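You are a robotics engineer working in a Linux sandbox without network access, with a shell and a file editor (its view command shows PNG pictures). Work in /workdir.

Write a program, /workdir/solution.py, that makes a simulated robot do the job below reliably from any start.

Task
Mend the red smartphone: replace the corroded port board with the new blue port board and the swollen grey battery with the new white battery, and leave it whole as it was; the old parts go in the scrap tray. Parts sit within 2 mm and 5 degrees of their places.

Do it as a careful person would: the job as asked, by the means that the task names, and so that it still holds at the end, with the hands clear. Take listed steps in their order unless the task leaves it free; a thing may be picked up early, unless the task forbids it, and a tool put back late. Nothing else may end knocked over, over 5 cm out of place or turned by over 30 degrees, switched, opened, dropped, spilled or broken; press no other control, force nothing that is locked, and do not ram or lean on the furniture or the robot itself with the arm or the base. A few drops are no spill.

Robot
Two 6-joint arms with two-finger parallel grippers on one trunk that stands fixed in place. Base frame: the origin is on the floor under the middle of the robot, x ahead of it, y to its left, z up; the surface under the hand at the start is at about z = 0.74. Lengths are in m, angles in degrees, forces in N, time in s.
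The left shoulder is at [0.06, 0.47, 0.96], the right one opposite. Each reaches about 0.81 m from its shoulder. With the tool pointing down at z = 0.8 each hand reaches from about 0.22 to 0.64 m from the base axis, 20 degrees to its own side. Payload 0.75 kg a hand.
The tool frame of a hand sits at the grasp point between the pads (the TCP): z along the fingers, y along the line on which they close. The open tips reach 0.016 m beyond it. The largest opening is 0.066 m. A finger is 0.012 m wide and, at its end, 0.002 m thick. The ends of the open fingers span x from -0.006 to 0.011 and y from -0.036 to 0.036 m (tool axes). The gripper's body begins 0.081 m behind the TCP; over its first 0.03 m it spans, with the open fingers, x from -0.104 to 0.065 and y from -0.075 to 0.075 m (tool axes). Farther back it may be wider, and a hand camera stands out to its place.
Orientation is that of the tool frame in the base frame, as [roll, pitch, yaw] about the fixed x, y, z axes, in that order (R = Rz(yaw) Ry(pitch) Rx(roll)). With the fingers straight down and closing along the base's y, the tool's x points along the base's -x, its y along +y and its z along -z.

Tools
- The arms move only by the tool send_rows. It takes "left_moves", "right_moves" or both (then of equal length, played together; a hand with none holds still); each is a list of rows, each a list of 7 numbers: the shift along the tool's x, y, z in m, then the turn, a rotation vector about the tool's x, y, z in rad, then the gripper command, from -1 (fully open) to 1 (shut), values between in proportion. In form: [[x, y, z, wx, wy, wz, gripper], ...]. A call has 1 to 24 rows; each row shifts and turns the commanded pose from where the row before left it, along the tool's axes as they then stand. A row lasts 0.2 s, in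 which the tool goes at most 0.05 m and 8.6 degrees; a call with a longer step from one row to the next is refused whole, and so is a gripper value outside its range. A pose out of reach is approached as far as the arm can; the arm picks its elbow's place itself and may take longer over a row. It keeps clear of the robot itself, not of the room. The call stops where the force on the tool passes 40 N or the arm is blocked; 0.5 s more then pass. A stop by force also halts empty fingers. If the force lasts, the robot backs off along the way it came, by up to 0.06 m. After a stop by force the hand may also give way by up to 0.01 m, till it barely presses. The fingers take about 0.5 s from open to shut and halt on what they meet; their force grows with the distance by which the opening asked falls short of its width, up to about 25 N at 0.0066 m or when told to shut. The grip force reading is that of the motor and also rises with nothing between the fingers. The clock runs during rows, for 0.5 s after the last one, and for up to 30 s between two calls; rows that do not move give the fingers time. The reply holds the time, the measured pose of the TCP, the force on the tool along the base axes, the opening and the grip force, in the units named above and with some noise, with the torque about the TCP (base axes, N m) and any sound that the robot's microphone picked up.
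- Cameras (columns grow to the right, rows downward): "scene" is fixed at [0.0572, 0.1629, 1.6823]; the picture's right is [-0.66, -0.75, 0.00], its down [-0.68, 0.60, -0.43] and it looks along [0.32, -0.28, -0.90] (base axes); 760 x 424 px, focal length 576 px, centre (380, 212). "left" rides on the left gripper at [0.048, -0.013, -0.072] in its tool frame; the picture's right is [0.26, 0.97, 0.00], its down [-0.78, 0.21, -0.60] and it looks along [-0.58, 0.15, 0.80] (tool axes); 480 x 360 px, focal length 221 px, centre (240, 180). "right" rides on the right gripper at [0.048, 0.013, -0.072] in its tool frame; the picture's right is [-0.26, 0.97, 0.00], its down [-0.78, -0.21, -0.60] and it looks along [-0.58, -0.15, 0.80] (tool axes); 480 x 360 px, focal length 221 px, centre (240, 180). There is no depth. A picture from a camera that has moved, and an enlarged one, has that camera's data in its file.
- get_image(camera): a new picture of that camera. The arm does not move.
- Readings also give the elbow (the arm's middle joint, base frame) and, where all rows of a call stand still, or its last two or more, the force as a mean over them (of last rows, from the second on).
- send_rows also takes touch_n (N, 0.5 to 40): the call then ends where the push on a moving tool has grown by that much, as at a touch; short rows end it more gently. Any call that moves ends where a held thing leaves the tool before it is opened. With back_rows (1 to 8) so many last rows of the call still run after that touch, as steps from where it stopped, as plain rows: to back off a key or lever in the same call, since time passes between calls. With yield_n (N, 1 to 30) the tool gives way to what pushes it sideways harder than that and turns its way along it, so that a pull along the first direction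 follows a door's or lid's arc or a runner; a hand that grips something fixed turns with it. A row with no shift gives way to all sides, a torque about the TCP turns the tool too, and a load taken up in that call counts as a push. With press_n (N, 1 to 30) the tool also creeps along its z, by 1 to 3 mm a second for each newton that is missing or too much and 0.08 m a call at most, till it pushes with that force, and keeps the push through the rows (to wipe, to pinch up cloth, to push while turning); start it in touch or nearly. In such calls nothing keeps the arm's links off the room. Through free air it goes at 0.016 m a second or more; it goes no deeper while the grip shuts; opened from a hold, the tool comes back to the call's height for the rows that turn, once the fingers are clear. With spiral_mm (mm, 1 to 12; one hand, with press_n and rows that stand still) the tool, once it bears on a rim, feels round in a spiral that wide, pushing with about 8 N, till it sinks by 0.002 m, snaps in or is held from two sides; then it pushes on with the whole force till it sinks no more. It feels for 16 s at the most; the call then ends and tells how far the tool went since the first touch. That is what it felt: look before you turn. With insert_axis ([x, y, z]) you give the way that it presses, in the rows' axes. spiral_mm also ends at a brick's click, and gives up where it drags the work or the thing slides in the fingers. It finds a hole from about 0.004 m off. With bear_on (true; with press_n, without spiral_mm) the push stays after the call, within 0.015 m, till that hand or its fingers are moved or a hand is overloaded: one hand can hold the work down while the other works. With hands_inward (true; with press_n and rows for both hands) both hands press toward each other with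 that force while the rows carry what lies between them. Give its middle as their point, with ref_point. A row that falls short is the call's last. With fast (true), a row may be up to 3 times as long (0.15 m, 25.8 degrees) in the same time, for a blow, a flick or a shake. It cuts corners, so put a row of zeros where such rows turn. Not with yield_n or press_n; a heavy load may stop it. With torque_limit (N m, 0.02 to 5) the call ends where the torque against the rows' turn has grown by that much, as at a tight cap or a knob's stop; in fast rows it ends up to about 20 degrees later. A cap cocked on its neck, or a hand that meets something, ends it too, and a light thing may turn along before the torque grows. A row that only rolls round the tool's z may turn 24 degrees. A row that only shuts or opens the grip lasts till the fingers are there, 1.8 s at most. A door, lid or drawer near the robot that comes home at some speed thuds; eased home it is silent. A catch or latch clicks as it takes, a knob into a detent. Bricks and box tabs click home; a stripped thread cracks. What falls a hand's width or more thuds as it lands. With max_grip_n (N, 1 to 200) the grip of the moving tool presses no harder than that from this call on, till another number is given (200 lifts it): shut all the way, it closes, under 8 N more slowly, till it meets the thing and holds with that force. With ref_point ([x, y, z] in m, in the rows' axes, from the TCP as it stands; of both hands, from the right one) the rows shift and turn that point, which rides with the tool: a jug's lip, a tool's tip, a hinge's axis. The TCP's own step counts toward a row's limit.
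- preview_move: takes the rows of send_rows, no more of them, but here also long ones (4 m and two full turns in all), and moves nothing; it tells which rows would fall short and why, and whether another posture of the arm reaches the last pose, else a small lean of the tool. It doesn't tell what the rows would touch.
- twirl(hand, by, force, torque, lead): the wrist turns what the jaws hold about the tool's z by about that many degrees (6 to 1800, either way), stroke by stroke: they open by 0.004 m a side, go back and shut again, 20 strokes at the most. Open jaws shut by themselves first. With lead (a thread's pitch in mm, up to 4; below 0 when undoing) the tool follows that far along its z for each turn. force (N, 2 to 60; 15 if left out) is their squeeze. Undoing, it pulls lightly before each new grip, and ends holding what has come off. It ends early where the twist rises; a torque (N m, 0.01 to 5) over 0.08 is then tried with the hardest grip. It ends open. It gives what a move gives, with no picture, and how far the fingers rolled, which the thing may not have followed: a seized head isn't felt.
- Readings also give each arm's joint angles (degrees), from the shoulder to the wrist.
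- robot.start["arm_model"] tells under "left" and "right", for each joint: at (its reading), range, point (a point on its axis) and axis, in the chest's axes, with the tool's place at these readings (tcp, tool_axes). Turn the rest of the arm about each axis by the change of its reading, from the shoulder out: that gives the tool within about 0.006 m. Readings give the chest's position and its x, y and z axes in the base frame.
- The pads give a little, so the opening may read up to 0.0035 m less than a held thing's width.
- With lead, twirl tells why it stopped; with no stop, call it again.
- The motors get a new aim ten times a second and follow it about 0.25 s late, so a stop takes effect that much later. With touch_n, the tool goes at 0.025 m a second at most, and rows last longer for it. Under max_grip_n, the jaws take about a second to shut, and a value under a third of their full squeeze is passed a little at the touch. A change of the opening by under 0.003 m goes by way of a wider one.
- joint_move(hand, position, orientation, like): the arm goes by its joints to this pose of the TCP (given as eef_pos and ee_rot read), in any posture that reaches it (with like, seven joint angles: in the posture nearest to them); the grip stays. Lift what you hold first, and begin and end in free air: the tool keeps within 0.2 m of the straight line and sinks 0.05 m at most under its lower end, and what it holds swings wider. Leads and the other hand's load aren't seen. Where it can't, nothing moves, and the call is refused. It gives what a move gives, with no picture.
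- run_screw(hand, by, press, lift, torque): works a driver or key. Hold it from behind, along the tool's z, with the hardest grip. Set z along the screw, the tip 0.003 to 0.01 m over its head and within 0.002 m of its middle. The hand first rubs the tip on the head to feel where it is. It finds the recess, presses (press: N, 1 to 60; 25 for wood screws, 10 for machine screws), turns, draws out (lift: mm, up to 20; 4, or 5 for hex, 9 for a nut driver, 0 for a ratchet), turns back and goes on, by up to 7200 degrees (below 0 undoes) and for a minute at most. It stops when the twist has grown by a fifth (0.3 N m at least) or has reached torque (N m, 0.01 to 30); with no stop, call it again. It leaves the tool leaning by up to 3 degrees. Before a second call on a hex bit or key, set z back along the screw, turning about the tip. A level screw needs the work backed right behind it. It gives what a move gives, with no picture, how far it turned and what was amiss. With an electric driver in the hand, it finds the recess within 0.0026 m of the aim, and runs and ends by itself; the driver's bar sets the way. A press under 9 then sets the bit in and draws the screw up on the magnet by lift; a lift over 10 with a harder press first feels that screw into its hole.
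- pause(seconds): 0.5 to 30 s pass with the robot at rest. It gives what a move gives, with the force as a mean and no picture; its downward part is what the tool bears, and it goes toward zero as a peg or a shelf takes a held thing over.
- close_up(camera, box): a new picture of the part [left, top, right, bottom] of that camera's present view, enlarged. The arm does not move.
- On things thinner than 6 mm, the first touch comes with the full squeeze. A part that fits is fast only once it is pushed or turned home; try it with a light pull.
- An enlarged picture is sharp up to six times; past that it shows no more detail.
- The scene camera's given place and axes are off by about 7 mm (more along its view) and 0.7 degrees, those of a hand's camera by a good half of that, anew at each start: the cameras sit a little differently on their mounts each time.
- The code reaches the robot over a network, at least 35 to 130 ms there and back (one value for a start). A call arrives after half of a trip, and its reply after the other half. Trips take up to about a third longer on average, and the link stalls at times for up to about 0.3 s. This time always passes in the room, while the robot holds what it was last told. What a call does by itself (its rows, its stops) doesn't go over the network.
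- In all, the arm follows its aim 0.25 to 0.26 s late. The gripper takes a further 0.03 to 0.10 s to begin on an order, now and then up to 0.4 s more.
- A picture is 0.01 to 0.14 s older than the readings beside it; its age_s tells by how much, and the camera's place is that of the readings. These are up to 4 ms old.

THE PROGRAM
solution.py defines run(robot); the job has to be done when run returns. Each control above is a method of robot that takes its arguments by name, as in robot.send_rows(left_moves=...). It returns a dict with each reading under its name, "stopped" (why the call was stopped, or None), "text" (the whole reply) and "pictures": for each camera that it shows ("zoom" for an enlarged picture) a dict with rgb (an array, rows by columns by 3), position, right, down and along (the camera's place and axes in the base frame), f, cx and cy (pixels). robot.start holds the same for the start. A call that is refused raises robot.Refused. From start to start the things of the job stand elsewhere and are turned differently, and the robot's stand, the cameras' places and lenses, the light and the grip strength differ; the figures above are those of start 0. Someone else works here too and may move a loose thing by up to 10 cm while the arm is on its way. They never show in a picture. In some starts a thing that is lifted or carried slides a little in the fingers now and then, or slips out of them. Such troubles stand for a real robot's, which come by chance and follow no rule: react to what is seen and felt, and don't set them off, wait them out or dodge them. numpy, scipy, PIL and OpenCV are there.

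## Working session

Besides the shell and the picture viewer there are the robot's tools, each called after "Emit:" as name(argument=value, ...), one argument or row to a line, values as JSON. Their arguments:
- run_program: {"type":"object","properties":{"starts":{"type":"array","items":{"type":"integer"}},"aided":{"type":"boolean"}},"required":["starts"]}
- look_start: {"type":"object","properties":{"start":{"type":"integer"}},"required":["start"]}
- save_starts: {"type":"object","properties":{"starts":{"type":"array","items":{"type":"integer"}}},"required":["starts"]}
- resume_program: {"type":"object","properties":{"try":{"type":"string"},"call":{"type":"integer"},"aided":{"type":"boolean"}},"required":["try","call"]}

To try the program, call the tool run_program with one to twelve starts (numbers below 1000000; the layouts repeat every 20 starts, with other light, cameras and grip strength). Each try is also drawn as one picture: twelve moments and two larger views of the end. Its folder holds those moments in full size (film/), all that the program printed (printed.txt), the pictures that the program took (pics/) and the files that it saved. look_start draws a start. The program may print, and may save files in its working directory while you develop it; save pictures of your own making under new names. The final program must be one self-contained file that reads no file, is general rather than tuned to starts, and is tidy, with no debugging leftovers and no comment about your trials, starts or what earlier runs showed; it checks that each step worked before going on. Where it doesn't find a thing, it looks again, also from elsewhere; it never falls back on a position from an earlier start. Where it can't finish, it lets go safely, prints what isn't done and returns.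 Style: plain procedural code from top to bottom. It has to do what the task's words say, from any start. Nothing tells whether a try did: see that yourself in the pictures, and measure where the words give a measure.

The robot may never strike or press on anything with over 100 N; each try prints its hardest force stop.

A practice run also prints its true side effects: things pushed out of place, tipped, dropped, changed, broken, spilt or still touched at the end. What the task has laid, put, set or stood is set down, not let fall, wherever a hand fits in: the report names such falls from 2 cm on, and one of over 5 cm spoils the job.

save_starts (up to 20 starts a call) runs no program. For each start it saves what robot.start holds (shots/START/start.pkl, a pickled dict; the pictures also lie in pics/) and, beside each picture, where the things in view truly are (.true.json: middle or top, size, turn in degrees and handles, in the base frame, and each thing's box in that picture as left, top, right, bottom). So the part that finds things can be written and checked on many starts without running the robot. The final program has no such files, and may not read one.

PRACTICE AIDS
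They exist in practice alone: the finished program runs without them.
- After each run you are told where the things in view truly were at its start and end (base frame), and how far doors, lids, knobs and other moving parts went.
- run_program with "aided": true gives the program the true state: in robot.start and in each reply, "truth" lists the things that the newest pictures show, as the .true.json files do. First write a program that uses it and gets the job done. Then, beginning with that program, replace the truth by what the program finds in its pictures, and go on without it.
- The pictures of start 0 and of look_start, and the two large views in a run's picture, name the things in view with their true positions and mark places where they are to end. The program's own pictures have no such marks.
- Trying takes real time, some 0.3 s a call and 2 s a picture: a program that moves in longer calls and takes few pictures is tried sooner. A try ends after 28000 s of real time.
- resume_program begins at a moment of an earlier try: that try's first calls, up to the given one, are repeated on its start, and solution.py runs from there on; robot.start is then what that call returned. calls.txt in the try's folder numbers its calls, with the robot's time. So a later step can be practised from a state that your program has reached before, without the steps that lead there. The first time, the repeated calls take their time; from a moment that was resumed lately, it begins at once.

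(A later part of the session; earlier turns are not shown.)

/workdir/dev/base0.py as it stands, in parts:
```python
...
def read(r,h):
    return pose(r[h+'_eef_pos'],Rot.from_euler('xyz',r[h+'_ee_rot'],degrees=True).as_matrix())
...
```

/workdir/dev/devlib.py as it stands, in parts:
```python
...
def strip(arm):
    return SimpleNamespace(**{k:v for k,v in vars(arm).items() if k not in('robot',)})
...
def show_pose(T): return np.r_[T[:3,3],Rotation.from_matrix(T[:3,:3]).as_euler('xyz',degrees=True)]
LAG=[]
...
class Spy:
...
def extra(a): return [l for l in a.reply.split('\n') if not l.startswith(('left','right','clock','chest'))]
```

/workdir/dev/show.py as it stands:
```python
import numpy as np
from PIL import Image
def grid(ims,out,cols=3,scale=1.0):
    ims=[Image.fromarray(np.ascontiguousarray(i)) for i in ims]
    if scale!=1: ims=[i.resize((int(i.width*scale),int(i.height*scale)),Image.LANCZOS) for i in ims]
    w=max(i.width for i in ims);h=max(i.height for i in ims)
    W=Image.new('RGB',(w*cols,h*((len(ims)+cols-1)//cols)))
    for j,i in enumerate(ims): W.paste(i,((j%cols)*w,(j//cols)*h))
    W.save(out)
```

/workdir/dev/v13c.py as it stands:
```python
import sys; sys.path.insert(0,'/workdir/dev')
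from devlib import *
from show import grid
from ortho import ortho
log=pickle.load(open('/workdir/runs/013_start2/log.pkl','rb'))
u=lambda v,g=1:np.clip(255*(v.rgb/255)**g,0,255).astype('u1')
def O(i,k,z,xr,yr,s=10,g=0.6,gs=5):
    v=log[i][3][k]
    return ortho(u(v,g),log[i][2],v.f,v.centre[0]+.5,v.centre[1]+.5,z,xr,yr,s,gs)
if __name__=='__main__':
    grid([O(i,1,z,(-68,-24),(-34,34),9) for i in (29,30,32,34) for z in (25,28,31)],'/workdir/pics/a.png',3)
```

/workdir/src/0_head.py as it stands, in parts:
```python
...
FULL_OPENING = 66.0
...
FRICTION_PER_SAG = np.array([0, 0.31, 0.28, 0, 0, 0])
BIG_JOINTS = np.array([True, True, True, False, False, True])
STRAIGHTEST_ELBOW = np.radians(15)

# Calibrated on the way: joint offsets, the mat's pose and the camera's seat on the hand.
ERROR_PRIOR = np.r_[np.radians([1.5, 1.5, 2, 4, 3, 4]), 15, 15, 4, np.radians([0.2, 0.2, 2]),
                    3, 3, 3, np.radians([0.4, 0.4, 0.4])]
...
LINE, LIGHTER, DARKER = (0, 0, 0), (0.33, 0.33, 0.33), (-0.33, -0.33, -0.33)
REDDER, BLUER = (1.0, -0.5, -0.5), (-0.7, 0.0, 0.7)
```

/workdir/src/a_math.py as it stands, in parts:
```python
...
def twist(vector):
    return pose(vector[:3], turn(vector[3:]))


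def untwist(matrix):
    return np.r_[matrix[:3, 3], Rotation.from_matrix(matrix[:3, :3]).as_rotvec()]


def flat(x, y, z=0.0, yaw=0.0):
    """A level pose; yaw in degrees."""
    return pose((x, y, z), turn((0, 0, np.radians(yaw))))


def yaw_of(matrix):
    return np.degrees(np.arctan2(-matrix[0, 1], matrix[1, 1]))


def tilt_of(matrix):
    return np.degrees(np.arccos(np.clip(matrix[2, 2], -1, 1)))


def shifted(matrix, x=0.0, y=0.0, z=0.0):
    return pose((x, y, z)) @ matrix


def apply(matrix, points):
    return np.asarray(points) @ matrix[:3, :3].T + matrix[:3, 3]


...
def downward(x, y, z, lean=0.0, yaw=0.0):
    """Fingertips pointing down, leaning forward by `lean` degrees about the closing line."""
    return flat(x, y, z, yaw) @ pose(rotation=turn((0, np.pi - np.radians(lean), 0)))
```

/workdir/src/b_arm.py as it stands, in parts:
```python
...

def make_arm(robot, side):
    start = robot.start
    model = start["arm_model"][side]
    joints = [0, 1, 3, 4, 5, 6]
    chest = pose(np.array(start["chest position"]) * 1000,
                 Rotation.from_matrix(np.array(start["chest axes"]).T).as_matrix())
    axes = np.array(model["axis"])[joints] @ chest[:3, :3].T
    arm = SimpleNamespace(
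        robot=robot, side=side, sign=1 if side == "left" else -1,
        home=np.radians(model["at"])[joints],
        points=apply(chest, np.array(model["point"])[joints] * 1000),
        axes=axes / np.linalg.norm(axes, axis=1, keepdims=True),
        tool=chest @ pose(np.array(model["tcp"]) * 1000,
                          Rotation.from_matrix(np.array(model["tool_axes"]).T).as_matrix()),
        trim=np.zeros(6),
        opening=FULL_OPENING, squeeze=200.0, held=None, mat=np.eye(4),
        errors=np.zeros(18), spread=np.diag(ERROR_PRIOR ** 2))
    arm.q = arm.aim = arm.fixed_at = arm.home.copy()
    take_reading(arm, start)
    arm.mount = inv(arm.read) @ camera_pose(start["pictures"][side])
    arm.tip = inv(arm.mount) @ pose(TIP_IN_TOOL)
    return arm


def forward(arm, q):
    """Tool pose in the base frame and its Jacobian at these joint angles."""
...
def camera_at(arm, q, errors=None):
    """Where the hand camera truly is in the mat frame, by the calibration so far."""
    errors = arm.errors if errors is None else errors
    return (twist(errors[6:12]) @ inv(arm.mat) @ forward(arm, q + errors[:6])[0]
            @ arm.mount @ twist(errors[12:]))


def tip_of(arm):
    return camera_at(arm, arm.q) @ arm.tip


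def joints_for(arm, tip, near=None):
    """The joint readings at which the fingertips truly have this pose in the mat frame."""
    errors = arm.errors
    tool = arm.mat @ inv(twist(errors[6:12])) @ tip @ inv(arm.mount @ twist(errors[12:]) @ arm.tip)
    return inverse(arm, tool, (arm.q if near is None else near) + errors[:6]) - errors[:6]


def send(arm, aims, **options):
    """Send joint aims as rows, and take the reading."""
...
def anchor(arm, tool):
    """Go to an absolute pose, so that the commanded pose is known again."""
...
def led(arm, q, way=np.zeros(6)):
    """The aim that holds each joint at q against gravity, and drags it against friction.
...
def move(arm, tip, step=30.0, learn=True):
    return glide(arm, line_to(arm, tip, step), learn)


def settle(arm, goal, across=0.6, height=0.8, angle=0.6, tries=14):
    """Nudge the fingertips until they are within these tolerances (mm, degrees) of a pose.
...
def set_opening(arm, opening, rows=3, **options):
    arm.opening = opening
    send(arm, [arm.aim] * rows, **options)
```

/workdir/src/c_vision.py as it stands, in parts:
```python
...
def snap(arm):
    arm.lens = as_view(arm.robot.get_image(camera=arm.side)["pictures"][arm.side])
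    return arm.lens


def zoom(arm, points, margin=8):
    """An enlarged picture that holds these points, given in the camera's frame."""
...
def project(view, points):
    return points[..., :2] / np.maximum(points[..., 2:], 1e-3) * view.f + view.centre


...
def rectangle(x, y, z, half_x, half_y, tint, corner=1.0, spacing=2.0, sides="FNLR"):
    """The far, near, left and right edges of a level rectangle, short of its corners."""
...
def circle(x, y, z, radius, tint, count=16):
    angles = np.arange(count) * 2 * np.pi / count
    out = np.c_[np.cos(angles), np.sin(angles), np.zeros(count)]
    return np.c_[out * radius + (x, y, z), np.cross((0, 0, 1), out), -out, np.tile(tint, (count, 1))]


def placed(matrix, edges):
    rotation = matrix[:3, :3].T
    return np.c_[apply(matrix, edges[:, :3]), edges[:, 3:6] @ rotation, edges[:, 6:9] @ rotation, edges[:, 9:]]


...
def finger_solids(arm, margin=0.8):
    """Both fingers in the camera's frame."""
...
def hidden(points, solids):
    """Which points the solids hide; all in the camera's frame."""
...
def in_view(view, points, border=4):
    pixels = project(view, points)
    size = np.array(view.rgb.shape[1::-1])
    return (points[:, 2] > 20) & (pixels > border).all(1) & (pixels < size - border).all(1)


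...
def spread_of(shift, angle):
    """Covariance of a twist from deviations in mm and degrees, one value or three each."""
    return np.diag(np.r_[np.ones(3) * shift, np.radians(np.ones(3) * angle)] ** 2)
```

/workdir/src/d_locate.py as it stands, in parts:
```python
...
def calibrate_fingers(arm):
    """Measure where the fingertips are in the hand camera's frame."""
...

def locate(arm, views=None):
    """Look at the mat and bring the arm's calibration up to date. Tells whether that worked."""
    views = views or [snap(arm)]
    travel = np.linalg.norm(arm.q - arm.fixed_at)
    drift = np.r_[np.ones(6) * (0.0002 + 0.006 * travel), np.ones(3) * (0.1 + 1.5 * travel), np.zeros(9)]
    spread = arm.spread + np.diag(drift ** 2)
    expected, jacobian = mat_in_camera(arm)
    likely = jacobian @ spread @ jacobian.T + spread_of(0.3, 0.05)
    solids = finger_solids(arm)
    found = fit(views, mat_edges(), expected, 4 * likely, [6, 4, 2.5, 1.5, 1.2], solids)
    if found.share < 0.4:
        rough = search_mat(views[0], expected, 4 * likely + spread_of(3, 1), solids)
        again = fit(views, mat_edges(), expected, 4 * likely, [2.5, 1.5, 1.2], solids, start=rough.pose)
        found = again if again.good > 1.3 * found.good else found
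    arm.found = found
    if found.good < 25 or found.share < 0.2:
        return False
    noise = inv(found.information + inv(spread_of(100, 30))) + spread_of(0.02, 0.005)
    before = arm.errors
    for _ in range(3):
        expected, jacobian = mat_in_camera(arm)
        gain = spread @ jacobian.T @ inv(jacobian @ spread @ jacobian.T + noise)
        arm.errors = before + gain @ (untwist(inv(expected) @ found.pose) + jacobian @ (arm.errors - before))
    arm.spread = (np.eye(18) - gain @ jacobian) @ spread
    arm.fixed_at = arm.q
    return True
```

```bash
cd /workdir; python3 - <<'EOF'
import re
s=open('src/0_head.py').read()
s=s.replace('''BIG_JOINTS =''','''STIFFNESS = np.array([43.0, 265.0, 227.0, 10.0, 37.0, 10.0])
BIG_JOINTS =''').replace('STRAIGHTEST_ELBOW = np.radians(15)','STRAIGHTEST_ELBOW, EASY_ELBOW = np.radians([15, 38])')
s=s.replace('15, 15, 4, np.radians([0.2, 0.2, 2])','25, 25, 4, np.radians([0.2, 0.2, 4])')
s=s.replace("REDDER, BLUER = (1.0, -0.5, -0.5), (-0.7, 0.0, 0.7)","""REDDER, BLUER, WARMER = (1.0, -0.5, -0.5), (-0.7, 0.0, 0.7), (0.7, 0.0, -0.7)
REST_TOP, TRAY_FLOOR, FRAME_TOP, TRAVEL_HEIGHT = 6.6, 3.6, 31.6, 41.0
COVER_SPOT, SPEAKER_SPOT, RELAY_SPOT = (0, -235, 0), (-70, 110, REST_TOP), (10, 98, 0)""")
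open('src/0_head.py','w').write(s)
s=open('src/b_arm.py').read()
s=s.replace("def make_arm(robot, side):","def make_arm(robot, side, things):")
s=s.replace("opening=FULL_OPENING, squeeze=200.0, held=None, mat=np.eye(4),","opening=FULL_OPENING, held=None, mat=None, things=things,")
open('src/b_arm.py','w').write(s)
s=open('src/d_locate.py').read()
s=s.replace("solids = finger_solids(arm)\n","solids = occluders(arm)\n")
s=s.replace('''def locate(arm, views=None):''','''def locate(arm):''').replace("views = views or [snap(arm)]","views = [snap(arm)]")
open('src/d_locate.py','w').write(s)
EOF
cat > src/e_things.py <<'EOF'
# ---------------------------------------------------------------- the things of the job

def make_thing(name, size, rim, tint, marks, place, corner=2.0, seat=None, depth=0.0, solids=None):
    """A thing's frame lies in the middle of its underside.

    `rim` is the profile of its sides as (inset, height), `marks` are edges on it,
    `seat` is its place in the phone, and `depth` how far over its underside the fingers end."""
    half_x, half_y, height = size
    return SimpleNamespace(
        name=name, half_x=half_x, half_y=half_y, height=height, rim=rim, tint=tint, corner=corner,
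        marks=np.vstack(marks + [np.zeros((0, 12))]), place=flat(*place), depth=depth,
        seat=seat and flat(*seat), solids=solids or [((-half_x, -half_y, 0), size)])


def make_board(name, place, tint, dark):
    marks = [rectangle(-4.7, 0, 2.8, 3.2, 4.3, REDDER if tint[1] > 0 else WARMER, 0.6, 1.5),
             rectangle(5.0, 6.0, 2.3, 1.35, 4.45, dark, 0.6, 1.5),
             rectangle(3.55, -5.0, 2.3, 2.0, 2.0, dark, 0.6, 1.5)]
    for s in (-1, 1):
        marks += [circle(0, 17 * s, 1.6, 3.2, (0.9, 0, -0.4)),
                  rectangle(0, 22.95 * s, 2.8, 5.45, 2.5, (0.9, 0, -0.2), 0.6, 1.5)]
    return make_thing(name, (8, 26, 2.8), [(0, 0), (0, 1.6)], tint, marks, place,
                      seat=(-47.4, 0, 24.6), depth=-0.6)


def make_battery(name, place):
    marks = [rectangle(-2.15, 0, 5, 27.7, 24.4, LIGHTER, 2)]
    marks += [rectangle(28.1, y, 5, 1.5, 1.4, WARMER, 0.4, 1.0, "NLR") for y in (4.6, 8.3, 12)]
    return make_thing(name, (30.5, 25, 5), [], DARKER, marks, place, seat=(-4.9, 0, 24.6), depth=-0.3)


def make_things():
    """Everything at the place where the mat's outlines and the phone's build let one expect it."""
    frame = [rectangle(-69.5, 0, 22, 7.5, 20, LIGHTER, 1.5, 2, "LR"),
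             rectangle(-5, 0, 24.55, 31.4, 22, LIGHTER, 1.5, 2.5, "FLR"),
             rectangle(-47, 0, 24.55, 8.8, 22, LIGHTER, 1.5, 2, "FLR"),
             rectangle(46.9, -10.55, 31.5, 8.5, 13.4, LIGHTER, 2, 2.5),
             rectangle(33.5, 14.4, 31.5, 5.15, 9.0, LIGHTER, 2, 2.5)]
    body = [((-87, -44, 0), (87, 44, 8)), ((-76, -19, 0), (76, 19, 21)), ((-61, -30, 19), (61, 30, 22.5)),
            ((27, -27, 22), (59, 27, 31)), ((-59.5, -27, 22), (-56.3, 27, 31)),
            ((-38.1, -22, 22), (-36.1, 22, 27.4))]
    return SimpleNamespace(
        phone=make_thing("phone", (88, 45, 9.6), [(0, 0), (0, 8.6), (0.8, 9.6)], WARMER, frame,
                         (0, 0), corner=6, solids=body),
        tray=make_thing("scrap tray", (55, 65, 17.6), [(0, 0), (0, 17)], WARMER, [], (35, 215), corner=12),
        cover=make_thing("back cover", (62, 30, 10), [(0, 0), (0, 8.7), (0.9, 9.8)], REDDER,
                         [circle(50.5, 15, 10, 4.7, (-0.2, 0.6, 0.6), 24)], (0, 0, 22.7),
                         corner=8, seat=(0, 0, 22.7), depth=1.8),
        speaker=make_thing("speaker bar", (8, 26, 3.1), [(0, 0), (0, 2.7)], DARKER,
                           [rectangle(0, 0, 3.1, 5.85, 11.55, LIGHTER, 1.5, 0.7)], (-47.4, 0, 27.6),
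                           seat=(-47.4, 0, 27.6), depth=0.7),
        old_board=make_board("corroded port board", (-47.4, 0, 24.6), (-0.5, 1, -0.5), (0, -1, 0)),
        new_board=make_board("new port board", (-55, -125, REST_TOP), (0, -1, 0.5), (0, -0.2, -0.8)),
        old_battery=make_battery("swollen battery", (-4.9, 0, 24.6)),
        new_battery=make_battery("new battery", (55, -125, REST_TOP)))


def edges_of(thing, eye):
    """A thing's marks, and its outline as it is seen from `eye`, a point in its frame."""
    edges = [thing.marks]
    for side, half, toward in (("F", thing.half_x, eye[0]), ("N", thing.half_x, -eye[0]),
                               ("L", thing.half_y, eye[1]), ("R", thing.half_y, -eye[1])):
        if thing.rim:
            inset, z = max(thing.rim, key=lambda p: (half - p[0] - toward) / (eye[2] - p[1]))
            edges.append(rectangle(0, 0, z, thing.half_x - inset, thing.half_y - inset, thing.tint,
                                   thing.corner, 2.5, side))
    return np.vstack(edges)


def place_of(arm, thing):
    return tip_of(arm) @ arm.grip if thing is arm.held else thing.place


def occluders(arm, but=None):
    """The solids that may hide an edge, in the camera's frame."""
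    to_camera = inv(camera_at(arm, arm.q))
    return finger_solids(arm) + [box(to_camera @ place_of(arm, thing), low, high)
                                 for thing in vars(arm.things).values() for low, high in thing.solids
                                 if thing is not but or thing is arm.things.phone]


def likely_poses(view, thing, guess, radius, turns, count):
    """Slide and turn a thing's edges in its own plane; the poses that match the picture best."""
    edges = edges_of(thing, inv(guess)[:3, 3])
    size = np.hypot(thing.half_x, thing.half_y)
    cell = float(np.clip(size / 40, 0.7, 1.5))
    inner, rim = int(radius / cell), int(size / cell) + 12
    steps = np.arange(-inner - rim, inner + rim + 1) * cell
    plane = np.stack(np.meshgrid(steps, steps, [thing.height], indexing="ij"), -1)[:, :, 0]
    pixels = np.clip(project(view, apply(guess, plane)), -9, 999).astype(np.float32)
    plan = cv2.remap(view.rgb, pixels[..., 0], pixels[..., 1], cv2.INTER_LINEAR, borderMode=cv2.BORDER_REPLICATE)
    plan = cv2.GaussianBlur(plan, (0, 0), 1.1)
    slopes = np.concatenate(np.gradient(plan, axis=(0, 1)), 2) / (plan.max(2, keepdims=True) + 15)
    eye = inv(guess)[:3, 3]
    edges[:, :2] = eye[:2] + (edges[:, :2] - eye[:2]) * (eye[2] - thing.height) / (eye[2] - edges[:, 2:3])
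    edges = edges[::len(edges) // 100 + 1]
    stride = np.degrees(2 * cell / size)
    yaws = np.arange(-int(turns / stride), int(turns / stride) + 1) * stride
    scores = np.zeros((len(yaws), 2 * inner + 1, 2 * inner + 1), np.float32)
    for score, yaw in zip(scores, yaws):
        for sample in placed(flat(0, 0, 0, yaw), edges):
            row, column = np.clip(np.round(sample[:2] / cell).astype(int), -rim, rim) + rim
            window = slopes[row:row + len(score), column:column + len(score)]
            score += np.clip(window @ np.outer(sample[6:8], sample[9:]).ravel().astype(np.float32), -0.03, 0.06)
    poses = []
    for _ in range(count):
        index, row, column = np.unravel_index(scores.argmax(), scores.shape)
        poses.append(guess @ flat((row - inner) * cell, (column - inner) * cell, 0, yaws[index]))
        scores[max(0, index - 4):index + 5, max(0, row - 4):row + 5, max(0, column - 4):column + 5] = -np.inf
    return poses


def measure(arm, thing, expected, spread, radius=6, turns=8, count=2):
    """Fit a thing near its expected pose in the newest picture; its pose, or None."""
    camera = camera_at(arm, arm.q)
    solids = occluders(arm, thing)
    tries = []
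    for guess in likely_poses(arm.lens, thing, inv(camera) @ expected, radius, turns, count):
        edges = edges_of(thing, inv(guess)[:3, 3])
        tries.append((fit([arm.lens], edges, guess, spread, [2.5, 1.5, 1.0], solids), guess, edges))
    found, guess, edges = max(tries, key=lambda entry: entry[0].good)
    points = apply(found.pose, edges[:, :3])
    points = points[in_view(arm.lens, points) & ~hidden(points, solids)]
    if found.share > 0.25 and (np.ptp(project(arm.lens, points), axis=0) < (330, 240)).all():
        found = fit([zoom(arm, points)], edges, guess, spread, [1.5, 1.0, 0.6, 0.5], solids, start=found.pose)
    arm.seen = found
    return camera @ found.pose if found.share > 0.5 and found.good > 25 else None
EOF
cat > dev/t1.py <<'EOF'
from v13c import *
import devlib,time
def setup(i,log=log):
    tag,a,T,vs=log[i]
    a.things=make_things();a.held=None;a.lens=vs[0]
    return a,T,vs
def test(i,name,exp=None,moved={},held=None,k=1):
    a,T,vs=setup(i)
    for n,p in moved.items(): getattr(a.things,n).place=flat(*p)
    th=getattr(a.things,name)
    devlib.zoom=lambda arm,pts,margin=8:vs[k]
    exp=th.place if exp is None else flat(*exp)
    t=time.time();P=measure(a,th,exp,spread_of((3,3,1.5),(2,2,5)))
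    S=a.seen
    print(i,log[i][0],name,show_pose(T@S.pose),S.good,round(S.share,2),'sd',np.sqrt(np.diag(inv(S.information+1e-6*np.eye(6))))*[1,1,1,57,57,57],round(time.time()-t,2))
    E=edges_of(th,inv(S.pose)[:3,3]);v=vs[k]
    im=np.clip(255*(v.rgb/255)**.7,0,255).astype('u1');im=cv2.resize(im,None,fx=1,fy=1)
    X=apply(S.pose,E[:,:3]);vis=~hidden(X,occluders(a,th))
    for j,p in enumerate(project(v,X)):
        if vis[j]: cv2.circle(im,tuple(np.round(p).astype(int).tolist()),1,(0,255,0) if j in getattr(S,'index',[]) else (255,0,255),-1)
    return im
if __name__=='__main__':
    far=(0,-235,0);m1=dict(cover=far);m2=dict(m1,old_battery=(35,235,4));m3=dict(m2,speaker=(-70,110,7));m4=dict(m3,old_board=(10,195,4))
    ims=[test(i,'new_board',moved=m1) for i in (6,7,8,9)]
    ims+=[test(i,'new_battery',moved=m1) for i in (10,11,12)]+[test(14,'old_battery',moved=m1,k=2)]
    ims+=[test(i,'speaker',moved=m2) for i in (18,19)]+[test(21,'speaker',(-48,0,46.5),m2),test(22,'speaker',moved=m3)]
    ims+=[test(i,'old_board',moved=m3) for i in (23,24)]+[test(26,'old_board',(-47,0,49),m3),test(27,'tray',moved=m4,k=0)]
    ims+=[test(i,'cover',k=0) for i in (0,1,2)]+[test(4,'cover',(0,0,58),k=0)]
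    ims+=[test(i,'phone',moved=m,k=0) for i,m in ((0,{}),(13,m1),(24,m3),(29,m4))]
    for i in (28,30,31,32,33,34): test(i,'phone',moved=m4,k=0)
    grid(ims,'/workdir/pics/a.png',4)
EOF
cd dev; python3 t1.py
```

```text
6 newboard new_board [ -54.78 -124.84    6.65   -0.17    0.86   -0.12] 126 0.83 sd [0.06 0.02 0.12 0.36 0.38 0.18] 0.04
7 newboard new_board [ -54.76 -124.79    6.6    -0.4    -0.22   -0.07] 140 0.92 sd [0.03 0.02 0.11 0.44 0.68 0.09] 0.04
8 newboard new_board [ -54.9  -124.81    6.61   -0.06    1.54   -0.08] 117 0.77 sd [0.09 0.02 0.1  0.27 0.27 0.23] 0.04
9 newboard new_board [ -54.35 -124.09    5.52    0.94    0.02    0.42] 131 0.86 sd [0.12 0.16 0.3  0.3  0.45 0.13] 0.04
10 newbat new_battery [  55.15 -124.81    6.83    0.24   -0.08    0.08] 108 0.95 sd [0.04 0.02 0.09 0.29 0.17 0.06] 0.03
11 newbat new_battery [  55.27 -124.78    6.65    0.16   -0.04    0.03] 108 0.95 sd [0.07 0.02 0.08 0.16 0.08 0.06] 0.03
12 newbat new_battery [  55.14 -124.81    6.73    0.1     0.01    0.07] 106 0.96 sd [0.05 0.08 0.14 0.15 0.18 0.08] 0.03
14 over swollen old_battery [-5.15  0.57 24.96  0.32  0.26 -0.07] 110 0.96 sd [0.04 0.02 0.09 0.27 0.15 0.06] 0.03
18 over speaker speaker [-47.04   0.71  27.43   0.41  -0.74  -0.15] 86 0.73 sd [0.15 0.08 0.34 1.23 0.62 0.44] 0.04
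19 over speaker speaker [-46.98   0.53  27.58   0.08  -0.78  -0.32] 89 0.74 sd [0.14 0.06 0.27 0.58 0.51 0.27] 0.04
21 held speaker speaker [-47.47   0.83  46.59   0.67  -0.32   0.03] 93 0.78 sd [0.15 0.07 0.27 0.95 0.48 0.44] 0.04
22 laid speaker speaker [-70.62 110.52   6.39   0.01   0.07  -0.22] 112 0.86 sd [0.07 0.03 0.18 0.48 0.45 0.18] 0.04
23 over corroded old_board [-47.55   0.35  25.04   0.28   2.85   0.02] 106 0.8 sd [0.07 0.02 0.14 0.42 0.44 0.2 ] 0.03
24 over corroded old_board [-47.57   0.26  25.09  -0.03   1.95  -0.17] 99 0.77 sd [0.07 0.03 0.14 0.39 0.44 0.19] 0.04
26 held corroded old_board [-46.84  -0.26  48.93  -0.08   3.35   0.07] 97 0.75 sd [0.09 0.03 0.15 0.39 0.47 0.22] 0.03
27 laid corroded tray [ 35.82 214.78  -0.61  -0.17   0.65  -0.05] 113 1.0 sd [0.04 0.06 0.1  0.17 0.13 0.07] 0.03
0 closed cover [ 0.51  0.24 23.07  0.49  0.46 -0.03] 133 0.92 sd [0.12 0.05 0.17 0.41 0.14 0.06] 0.03
1 closed cover [ 0.37  0.28 22.73 -0.48 -0.2   0.06] 114 0.93 sd [0.26 0.03 0.14 0.43 0.21 0.06] 0.03
2 closed cover [ 0.02  0.37 22.79  0.1  -0.06  0.  ] 115 0.93 sd [0.26 0.03 0.11 0.32 0.15 0.05] 0.03
4 held cover cover [ 1.2  -0.17 57.52  0.57  0.24  0.19] 93 0.86 sd [0.28 0.03 0.11 0.32 0.13 0.05] 0.02
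0 closed phone [-7.7   0.12 -0.31 -0.02  0.61 -0.04] 163 0.92 sd [0.05 0.04 0.14 0.39 0.14 0.04] 0.04
13 over swollen phone [ 0.38  0.61 -0.    0.    0.26 -0.15] 152 0.99 sd [0.11 0.03 0.1  0.13 0.09 0.05] 0.04
24 over corroded phone [ 0.48  0.41 -0.06  0.08  0.34 -0.04] 251 0.98 sd [0.04 0.03 0.05 0.08 0.07 0.03] 0.04
29 empty phone [ 0.84  0.34 -0.06 -0.1   0.43  0.02] 246 0.95 sd [0.04 0.03 0.07 0.08 0.08 0.03] 0.05
28 empty phone [-7.65  0.34 -0.11 -0.25  0.44 -0.02] 186 0.68 sd [0.06 0.03 0.12 0.13 0.14 0.04] 0.05
30 empty phone [ 0.38  0.38 -0.03 -0.08  0.19 -0.02] 249 0.99 sd [0.09 0.03 0.08 0.08 0.07 0.03] 0.05
31 empty phone [ 0.16  0.4   0.11 -0.15  0.11 -0.03] 209 0.98 sd [0.07 0.03 0.1  0.09 0.08 0.05] 0.05
32 empty phone [ 0.19 -0.86 -1.69 -1.23  0.44 -0.21] 194 0.98 sd [0.06 0.05 0.12 0.11 0.14 0.05] 0.05
33 empty phone [-0.55 -1.15 -1.48 -0.15  0.07 -0.1 ] 132 0.67 sd [0.09 0.1  0.16 0.18 0.14 0.06] 0.05
34 empty phone [ 0.3   0.64  0.22 -0.58 -0.03  0.05] 114 0.61 sd [0.06 0.17 0.11 0.12 0.14 0.14] 0.05
```

View /workdir/pics/a.png

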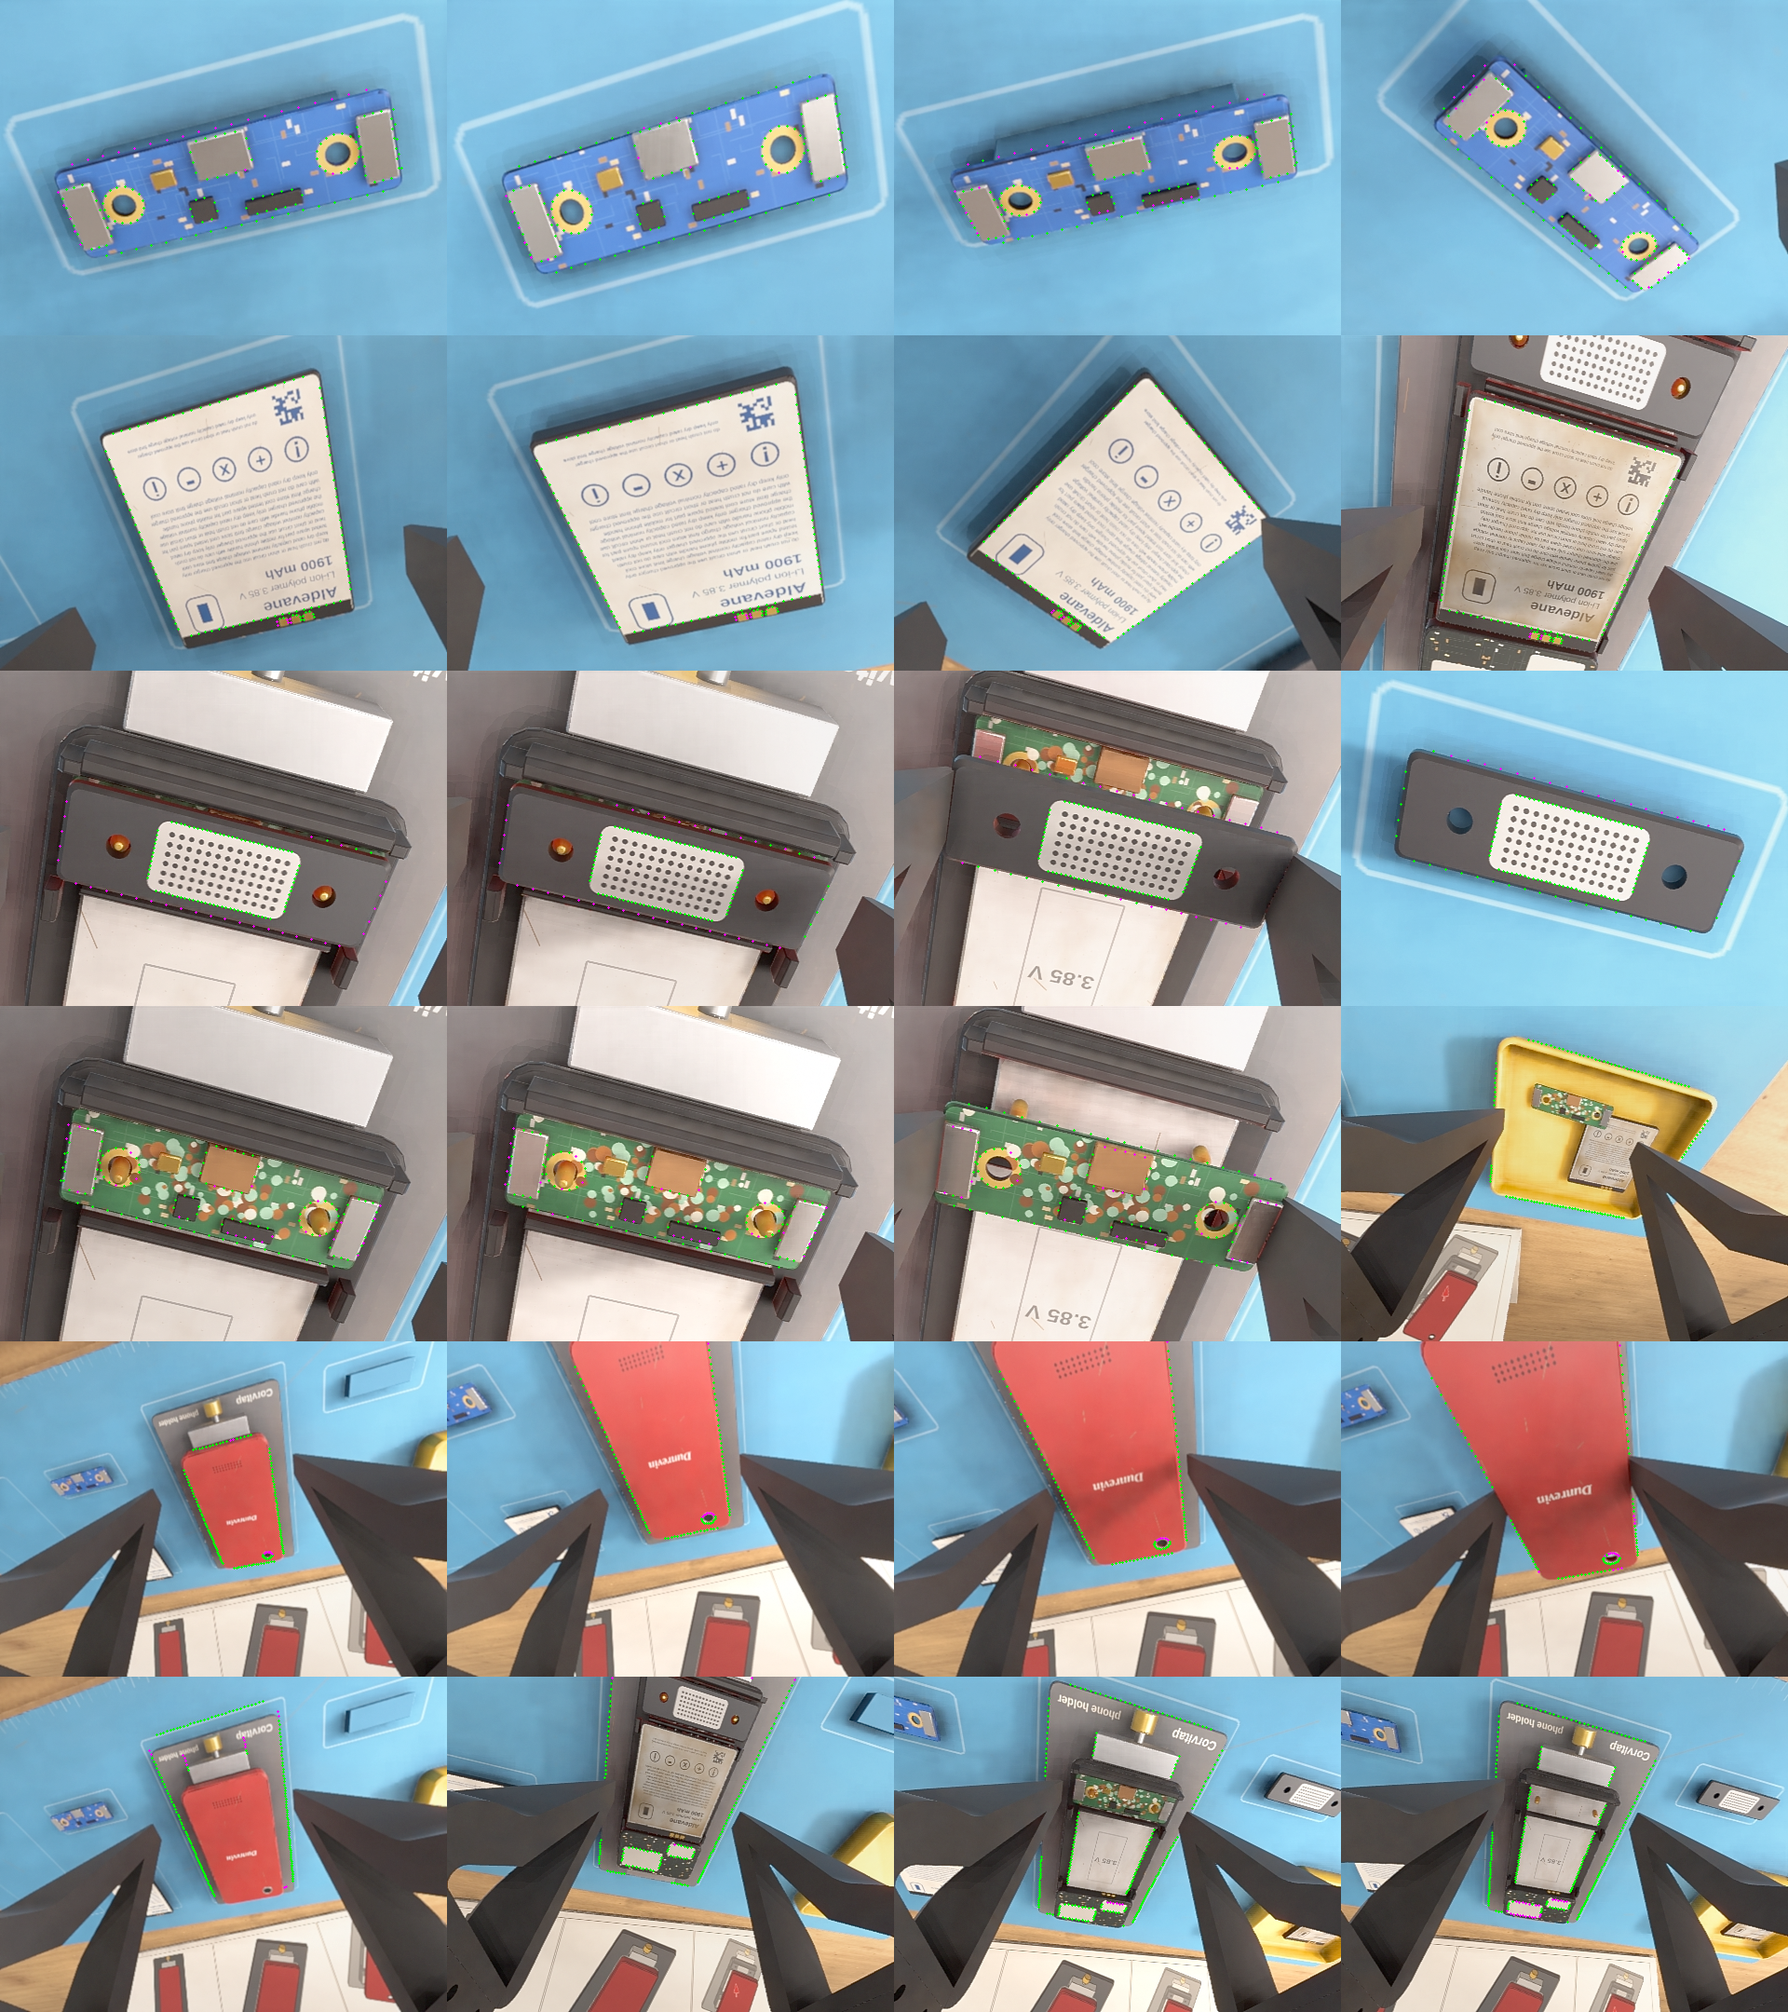

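```bash
cd /workdir; python3 - <<'EOF'
s=open('src/e_things.py').read()
s=s.replace("[(0, 0), (0, 8.6), (0.8, 9.6)], WARMER, frame","[(0, 0), (0, 8.6), (0.8, 9.6)], (0.4, -0.3, -0.5), frame")
s=s.replace("[(0, 0), (0, 1.6)], tint","[(0.2, 0.8), (0.2, 1.6)], tint").replace("[(0, 0), (0, 2.7)], DARKER","[(0.2, 0.8), (0.1, 2.6)], DARKER")
open('src/e_things.py','w').write(s)
EOF
cat > src/f_moves.py <<'EOF'
# ---------------------------------------------------------------- getting about

def require(condition, trouble):
    if not condition:
        raise RuntimeError(trouble)


def reaches(arm, tip):
    easy = joints_for(arm, tip, arm.home)
    return easy[2] > EASY_ELBOW


def within_reach(arm, tip):
    """The pose itself, or the nearest one toward the shoulder that the arm gets to."""
    toward = apply(inv(arm.mat), arm.points[1])[:2] - tip[:2, 3]
    toward *= 5 / np.linalg.norm(toward)
    for _ in range(80):
        if reaches(arm, tip):
            break
        tip = shifted(tip, *toward)
    return tip


def at_height(matrix, z):
    return shifted(matrix, z=z - matrix[2, 3])


def travel(arm, goal):
    """Go to a pose by way of a height at which the fingers and their load clear everything."""
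    here = tip_of(arm)
    safe = TRAVEL_HEIGHT + (arm.grip[2, 3] * -1 * 0 + 1 if arm.held else 2)
    if np.linalg.norm(gap(goal, here)[:2]) > 6:
        if here[2, 3] < safe - 3:
            require(move(arm, at_height(here, safe), 10), "the hand met something while rising")
        if goal[2, 3] < safe:
            require(move(arm, at_height(goal, safe)), "the hand met something on its way")
            locate(arm)
    require(move(arm, goal, 30 if goal[2, 3] >= safe else 10), "the hand met something on its way")


def bear(arm, aim, force):
    """Add a vertical force (N, upward) to an aim, spread over the joints so that it stays vertical."""
    return send(arm, [aim + forward(arm, arm.q)[1][2] / 1000 * force / STIFFNESS] * 2)


def park(arm):
    arm.parked = True
    anchor(arm, downward(270, arm.sign * 320, 1000))


def find_mat(arm):
    """A first idea of where the mat lies, from the red cover in its middle."""
    cover = arm.things.cover
    for x, y in ((330, -50), (300, 30), (400, -120), (300, -150)):
        arm.mat = flat(x + 70, y, MAT_LEVEL)
        move(arm, downward(-70, 0, 170))
        snap(arm)
        seen = measure(arm, cover, cover.place, spread_of(10, 5), 130, 40, 6)
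        if seen is not None:
            arm.mat = arm.mat @ flat(*seen[:2, 3], 0, yaw_of(seen))
            return
    require(False, "the phone was not found")


def calibrate(arm):
    """Learn the arm's errors from several views of the mat, then where its fingers are."""
    side = arm.sign
    views = [(-70, 30 * side, 170, 0, 0), (-90, 120 * side, 130, 10, -15 * side), (-30, 150 * side, 110, 0, 15 * side)]
    seen = 0
    for view in views:
        move(arm, within_reach(arm, downward(*view)))
        seen += locate(arm)
    require(seen >= 2, "the mat's lines were not recognised")
    for x, y, z in ((-70, 190, 70), (-90, 250, 60), (-80, 100, 90)):
        move(arm, downward(x, y * side, z))
        locate(arm)
        if calibrate_fingers(arm):
            arm.ready = True
            return
    require(False, "the fingers were not recognised")


def take_over(arm):
    """Make this the working arm, with the other one out of its way."""
    if not arm.other.parked:
        here = tip_of(arm.other)
        move(arm.other, within_reach(arm.other, at_height(here, 110)))
        park(arm.other)
    arm.parked = False
    if not arm.ready:
        calibrate(arm)


# ---------------------------------------------------------------- finding things

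def look_at_phone(arm):
    """Locate the hand, and follow the phone, whose holder stands loose on the mat."""
    locate(arm)
    phone = arm.things.phone
    seen = measure(arm, phone, level(phone.place, 0), spread_of((1, 1, 0.7), (0.3, 0.3, 0.5)), 2.5, 0, 1)
    if seen is not None:
        shift_phone(arm.things, seen)
    return seen is not None


def shift_phone(things, place):
    for thing in vars(things).values():
        if thing.seat is not None and in_phone(things, thing):
            thing.place = place @ inv(things.phone.place) @ thing.place
    things.phone.place = place


def level(place, z=None):
    return flat(*place[:2, 3], place[2, 3] if z is None else z, yaw_of(place))


def seat_miss(things, thing, place):
    """How far a part is from its seat: across and in height (mm), and in angle (degrees)."""
    miss = untwist(inv(things.phone.place @ thing.seat) @ place)
    return np.hypot(*miss[:2]), miss[2], np.degrees(np.linalg.norm(miss[3:]))


def in_phone(things, thing):
    across, height, angle = seat_miss(things, thing, thing.place)
    return across < 4 and abs(height) < 9 and angle < 15


def view_of(arm, place, lean, back=0.0):
    return within_reach(arm, level(place, 0) @ downward(-back, 0, max(place[2, 3] + 22, 45), lean))


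def find(arm, thing, lean):
    """Bring a thing's place up to date. If it has moved, search for it from higher up and all around."""
    back = max(0, thing.half_x - 40)
    travel(arm, view_of(arm, thing.place, lean, back))
    if not see(arm, thing):
        lost_at = thing.place
        for x, y in ((-30, 0), (-90, 60), (-90, -60), (30, 70), (30, -70), (-130, 0)):
            travel(arm, within_reach(arm, downward(lost_at[0, 3] + x, lost_at[1, 3] + y, 110, 5)))
            locate(arm)
            if search(arm, thing, lost_at):
                travel(arm, view_of(arm, thing.place, lean, back))
                if see(arm, thing, 4):
                    return
                thing.place = lost_at
        require(False, f"the {thing.name} was not found")


def see(arm, thing, doubt=1.0):
    """Look at a thing that should be where it was. Tells whether it is."""
    if thing.seat is not None and in_phone(arm.things, thing):
        look_at_phone(arm)
    else:
        locate(arm)
    seen = measure(arm, thing, thing.place, spread_of((3, 3, 1.5 * doubt), (2 * doubt, 2 * doubt, 5)))
    if seen is not None:
        thing.place = seen
    return seen is not None


def search(arm, thing, around):
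    for z in (0, REST_TOP, 25):
        seen = measure(arm, thing, level(around, z), spread_of((4, 4, 8), (6, 6, 6)), 130, 180, 6)
        if seen is not None:
            print(f"the {thing.name} has moved by {np.linalg.norm(gap(seen, around)[:2]):.0f} mm")
            thing.place = seen
            return True
    return False


def see_in_hand(arm):
    """Measure how the held part sits between the fingers."""
    thing = arm.held
    require(holding(arm), f"the {thing.name} slipped out of the fingers")
    tip = tip_of(arm)
    seen = measure(arm, thing, tip @ arm.grip, spread_of((3, 1, 2), (1.5, 5, 1.5)))
    if seen is not None:
        arm.grip = inv(tip) @ seen
    return seen is not None


def holding(arm):
    return -4 < arm.width - 2 * arm.held.half_y < 1


# ---------------------------------------------------------------- picking and placing

def grasp_of(things, thing, place, lean):
    """Where the fingertips go to take a part by its sides."""
    overhangs = abs(place[2, 3] - REST_TOP) < 1.2 or (thing.seat is not None and in_phone(things, thing))
    depth = thing.depth if overhangs else max(thing.depth, 0.6)
    place = level(place) if tilt_of(place) < 4 else place
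    return place @ downward(0, 0, depth + FINGER_HALF * np.sin(np.radians(lean)), lean)


def lean_for(arm, thing, *places):
    """The least lean with which this arm gets to a part at all these places, or None."""
    for lean in range(0, 26, 4):
        if all(reaches(arm, grasp_of(arm.things, thing, level(place), lean)) for place in places):
            return lean
    return None


def pick_up(arm, thing, lean):
    things = arm.things
    set_opening(arm, min(FULL_OPENING, 2 * thing.half_y + 11))
    for _ in range(2):
        above = shifted(grasp_of(things, thing, thing.place, lean), z=thing.height + 4)
        travel(arm, above)
        require(see(arm, thing), f"the {thing.name} is no longer where it was")
        grasp = grasp_of(things, thing, thing.place, lean)
        if np.linalg.norm(gap(grasp, above)[:2]) < 4:
            break
    settle(arm, shifted(grasp, z=thing.height + 3), 0.8, 1.5, 0.8)
    move(arm, grasp, 3, learn=False)
    settle(arm, grasp, 1.5, 0.5, 1.5, tries=6)
    miss = gap(tip_of(arm), grasp)
    require(np.linalg.norm(miss[:2]) < 3 and -1.0 < miss[2] < 1.2, f"the fingers did not get down beside the {thing.name}")
    set_opening(arm, 0, 4)
    arm.held, arm.grip = thing, inv(tip_of(arm)) @ shifted(thing.place, *(tip_of(arm)[:3, 1] * (gap(tip_of(arm), grasp)[:3] @ tip_of(arm)[:3, 1])))
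    require(holding(arm), f"the fingers did not close on the {thing.name}")
    start = tip_of(arm)
    move(arm, shifted(start, z=8), 3, learn=False)
    aim = arm.aim
    for force in range(3, 30, 3):
        if tip_of(arm)[2, 3] > start[2, 3] + 4.5:
            break
        bear(arm, aim, force)
    print("lift", thing.name, force, gap(tip_of(arm), start)[:3])
    require(tip_of(arm)[2, 3] > start[2, 3] + 4.5, f"the {thing.name} does not come out")
    move(arm, at_height(start, max(start[2, 3] + 16, 0)), 8)
    locate(arm)
    require(see_in_hand(arm), f"the {thing.name} is not seen in the hand")


def let_go(arm):
    """Open the fingers and draw them up clear of the part."""
    thing, here = arm.held, tip_of(arm)
    thing.place = here @ arm.grip
    arm.held = None
    arm.aim_before = arm.aim
    send(arm, [led(arm, arm.q)])
    set_opening(arm, min(FULL_OPENING, 2 * thing.half_y + 9))
    move(arm, shifted(here, z=thing.height + 14), 5)


def set_down(arm, target):
    """Lay the held part down at a level place."""
    travel(arm, shifted(target, z=7) @ inv(arm.grip))
    locate(arm)
    see_in_hand(arm)
    goal = target @ inv(arm.grip)
    settle(arm, shifted(goal, z=4), 1.2, 2.0, 1.5)
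    for sink in (1, 2, 3):
        move(arm, shifted(goal, z=-sink), 3, learn=False)
        if gap(tip_of(arm), goal)[2] < 1.2:
            break
    print("set down", arm.held.name, sink, gap(tip_of(arm), goal)[:3])
    require(holding(arm), f"the {arm.held.name} slipped out of the fingers")
    let_go(arm)


def put_in(arm):
    """Bring the held part over its seat, feed it in and push it home."""
    thing, things = arm.held, arm.things
    drop = FRAME_TOP + 1.7 - thing.seat[2, 3]

    def goal(x, y, z):
        return things.phone.place @ flat(x, y, z) @ thing.seat @ inv(arm.grip)

    travel(arm, goal(0, 0, drop + 7))
    look_at_phone(arm)
    see_in_hand(arm)
    for x, y in ((0, 0), (0, 0), (0.8, 0), (-0.8, 0), (0, 0.8), (0, -0.8), (1.6, 0), (-1.6, 0)):
        move(arm, goal(x, y, drop + 1.5), 4)
        look_at_phone(arm)
        see_in_hand(arm)
        ok = settle(arm, goal(x, y, drop), 0.4, 0.9, 0.5, tries=20)
        before = gap(tip_of(arm), goal(0, 0, 0))
        move(arm, goal(x, y, -1.5), 2, learn=False)
        aim = arm.aim
        after = gap(tip_of(arm), goal(0, 0, 0))
        if after[2] > 1.5:
            bear(arm, aim, -3)
        print("put in", thing.name, (x, y), ok, before[:3], after[:3], gap(tip_of(arm), goal(0, 0, 0))[:3], arm.reply.split("\n")[-3:] if 0 else "")
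        if gap(tip_of(arm), goal(0, 0, 0))[2] < 2.2:
            break
    else:
        require(False, f"the {thing.name} does not go into its seat")
    for force in (-5, -10, -15, -20):
        bear(arm, aim, force)
        print("  press", force, gap(tip_of(arm), goal(0, 0, 0))[:3])
    bear(arm, aim, 0)
    let_go(arm)
EOF
cat > src/g_job.py <<'EOF'
# ---------------------------------------------------------------- the job

def target_of(things, thing, where):
    if where == "seat":
        return things.phone.place @ thing.seat
    if where == "tray":
        return level(things.tray.place, TRAY_FLOOR) @ flat(14 if thing is things.old_battery else -31, 0)
    return flat(*where)


def choose_arm(arms, thing, target):
    """The arm and the lean for taking a part from where it is to a target, or None."""
    leans = [(lean_for(arm, thing, thing.place, target), arm.parked, arm.side) for arm in arms]
    leans = [(lean + 5 * parked, lean, side) for lean, parked, side in leans if lean is not None]
    if not leans:
        return None, None
    _, lean, side = min(leans)
    return next(arm for arm in arms if arm.side == side), lean


def transfer(arms, thing, where):
    things = arms[0].things
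    arm, lean = choose_arm(arms, thing, target_of(things, thing, where))
    if arm is None:
        transfer(arms, thing, RELAY_SPOT)
        arm, lean = choose_arm(arms, thing, target_of(things, thing, where))
    print("==", thing.name, where, arm.side, lean)
    take_over(arm)
    find(arm, thing, lean)
    pick_up(arm, thing, lean)
    if where == "seat":
        put_in(arm)
    else:
        if where == "tray":
            find(arm, things.tray, lean)
        set_down(arm, target_of(things, thing, where))
    seen = see(arm, thing)
    print("done", thing.name, seen, gap(thing.place, target_of(things, thing, where)) * [1, 1, 1, 57, 57, 57])


def run(robot):
    things = make_things()
    left, right = arms = [make_arm(robot, side, things) for side in ("left", "right")]
    left.other, right.other = right, left
    for arm in arms:
        park(arm)
    right.parked = False
    find_mat(right)
    take_over(right)
    left.mat = right.mat @ inv(twist(right.errors[6:12]))
    for thing, where in ((things.cover, COVER_SPOT), (things.old_battery, "tray"), (things.speaker, SPEAKER_SPOT),
                         (things.old_board, "tray"), (things.new_board, "seat"), (things.speaker, "seat"),
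                         (things.new_battery, "seat"), (things.cover, "seat")):
        transfer(arms, thing, where)
    for arm in arms:
        if not arm.parked:
            take_over(arm.other) if 0 else move(arm, within_reach(arm, at_height(tip_of(arm), 110)))
EOF
sed -i 's/opening=FULL_OPENING, held=None, mat=None, things=things,/opening=FULL_OPENING, held=None, mat=None, things=things, parked=False, ready=False,/' src/b_arm.py
cat >> dev/devlib.py <<'EOF'

LOG=[];SPY=[None]
_measure=measure;_zoom=zoom;_locate=locate;_take=take_reading
def pack(v): return SimpleNamespace(jpg=cv2.imencode('.png',np.clip(v.rgb,0,255).astype('u1'))[1],f=v.f,centre=v.centre)
def unpack(v): return SimpleNamespace(rgb=cv2.imdecode(v.jpg,1).astype('f4'),f=v.f,centre=v.centre)
def freeze(arm):
    import copy
    d={k:v for k,v in vars(arm).items() if k not in('robot','other','lens','found','seen','things','held')}
    d['places']={k:t.place.copy() for k,t in vars(arm.things).items()}
    d['held']=[k for k,t in vars(arm.things).items() if t is arm.held]
    return d
def key_of(arm,thing): return [k for k,t in vars(arm.things).items() if t is thing][0]
ZOOMS=[];PACKED={}
def packed(v):
    if not hasattr(v,'p'): v.p=pack(v)
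    return v.p
def zoom(arm,*a,**k):
    v=_zoom(arm,*a,**k);ZOOMS.append(v);return v
def measure(arm,thing,expected,spread,*a,**k):
    ZOOMS.clear();st=freeze(arm);r=_measure(arm,thing,expected,spread,*a,**k)
    if SPY[0]:
        T=camera_at(arm,arm.q)
        LOG.append(dict(kind='measure',n=SPY[0].n,state=st,thing=key_of(arm,thing),expected=expected,spread=spread,args=a,lens=packed(arm.lens),zooms=[packed(z) for z in ZOOMS],T=T,pose=T@arm.seen.pose,good=arm.seen.good,share=arm.seen.share,ok=r is not None))
        print(f'   m{len(LOG)-1} c{SPY[0].n}',thing.name,'HELD' if thing is arm.held else '',r is not None,arm.seen.good,round(arm.seen.share,2),show_pose(T@arm.seen.pose))
    return r
def locate(arm):
    st=freeze(arm);t0=tip_of(arm);r=_locate(arm)
    if SPY[0]:
        LOG.append(dict(kind='locate',n=SPY[0].n,state=st,lens=packed(arm.lens),T=camera_at(arm,arm.q),good=arm.found.good,share=arm.found.share,ok=r))
        j=gap(tip_of(arm),t0)[:3]
        if not r or np.abs(j).max()>1: print(f'   l{len(LOG)-1} c{SPY[0].n}',arm.side,r,arm.found.good,round(arm.found.share,2),'jump',j,'tip',tip_of(arm)[:3,3])
    return r
def take_reading(arm,reply):
    _take(arm,reply)
    if SPY[0] and SPY[0].n:
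        e=extra(arm);e=[l for l in e if l.strip() and 'mean' not in l and not l.startswith('truth')]
        if e: print(f'   c{SPY[0].n} reply',e)
_run=run
def dev_run(robot):
    SPY[0]=Spy(robot)
    try: _run(SPY[0])
    finally:
        pickle.dump(LOG,open('log.pkl','wb'));pickle.dump(LAG,open('lag.pkl','wb'))
EOF
cat > solution.py <<'EOF'
import sys; sys.path.insert(0,'/workdir/dev')
from devlib import dev_run as run
EOF
python3 -c "import solution"
```

```text
(no output)
```

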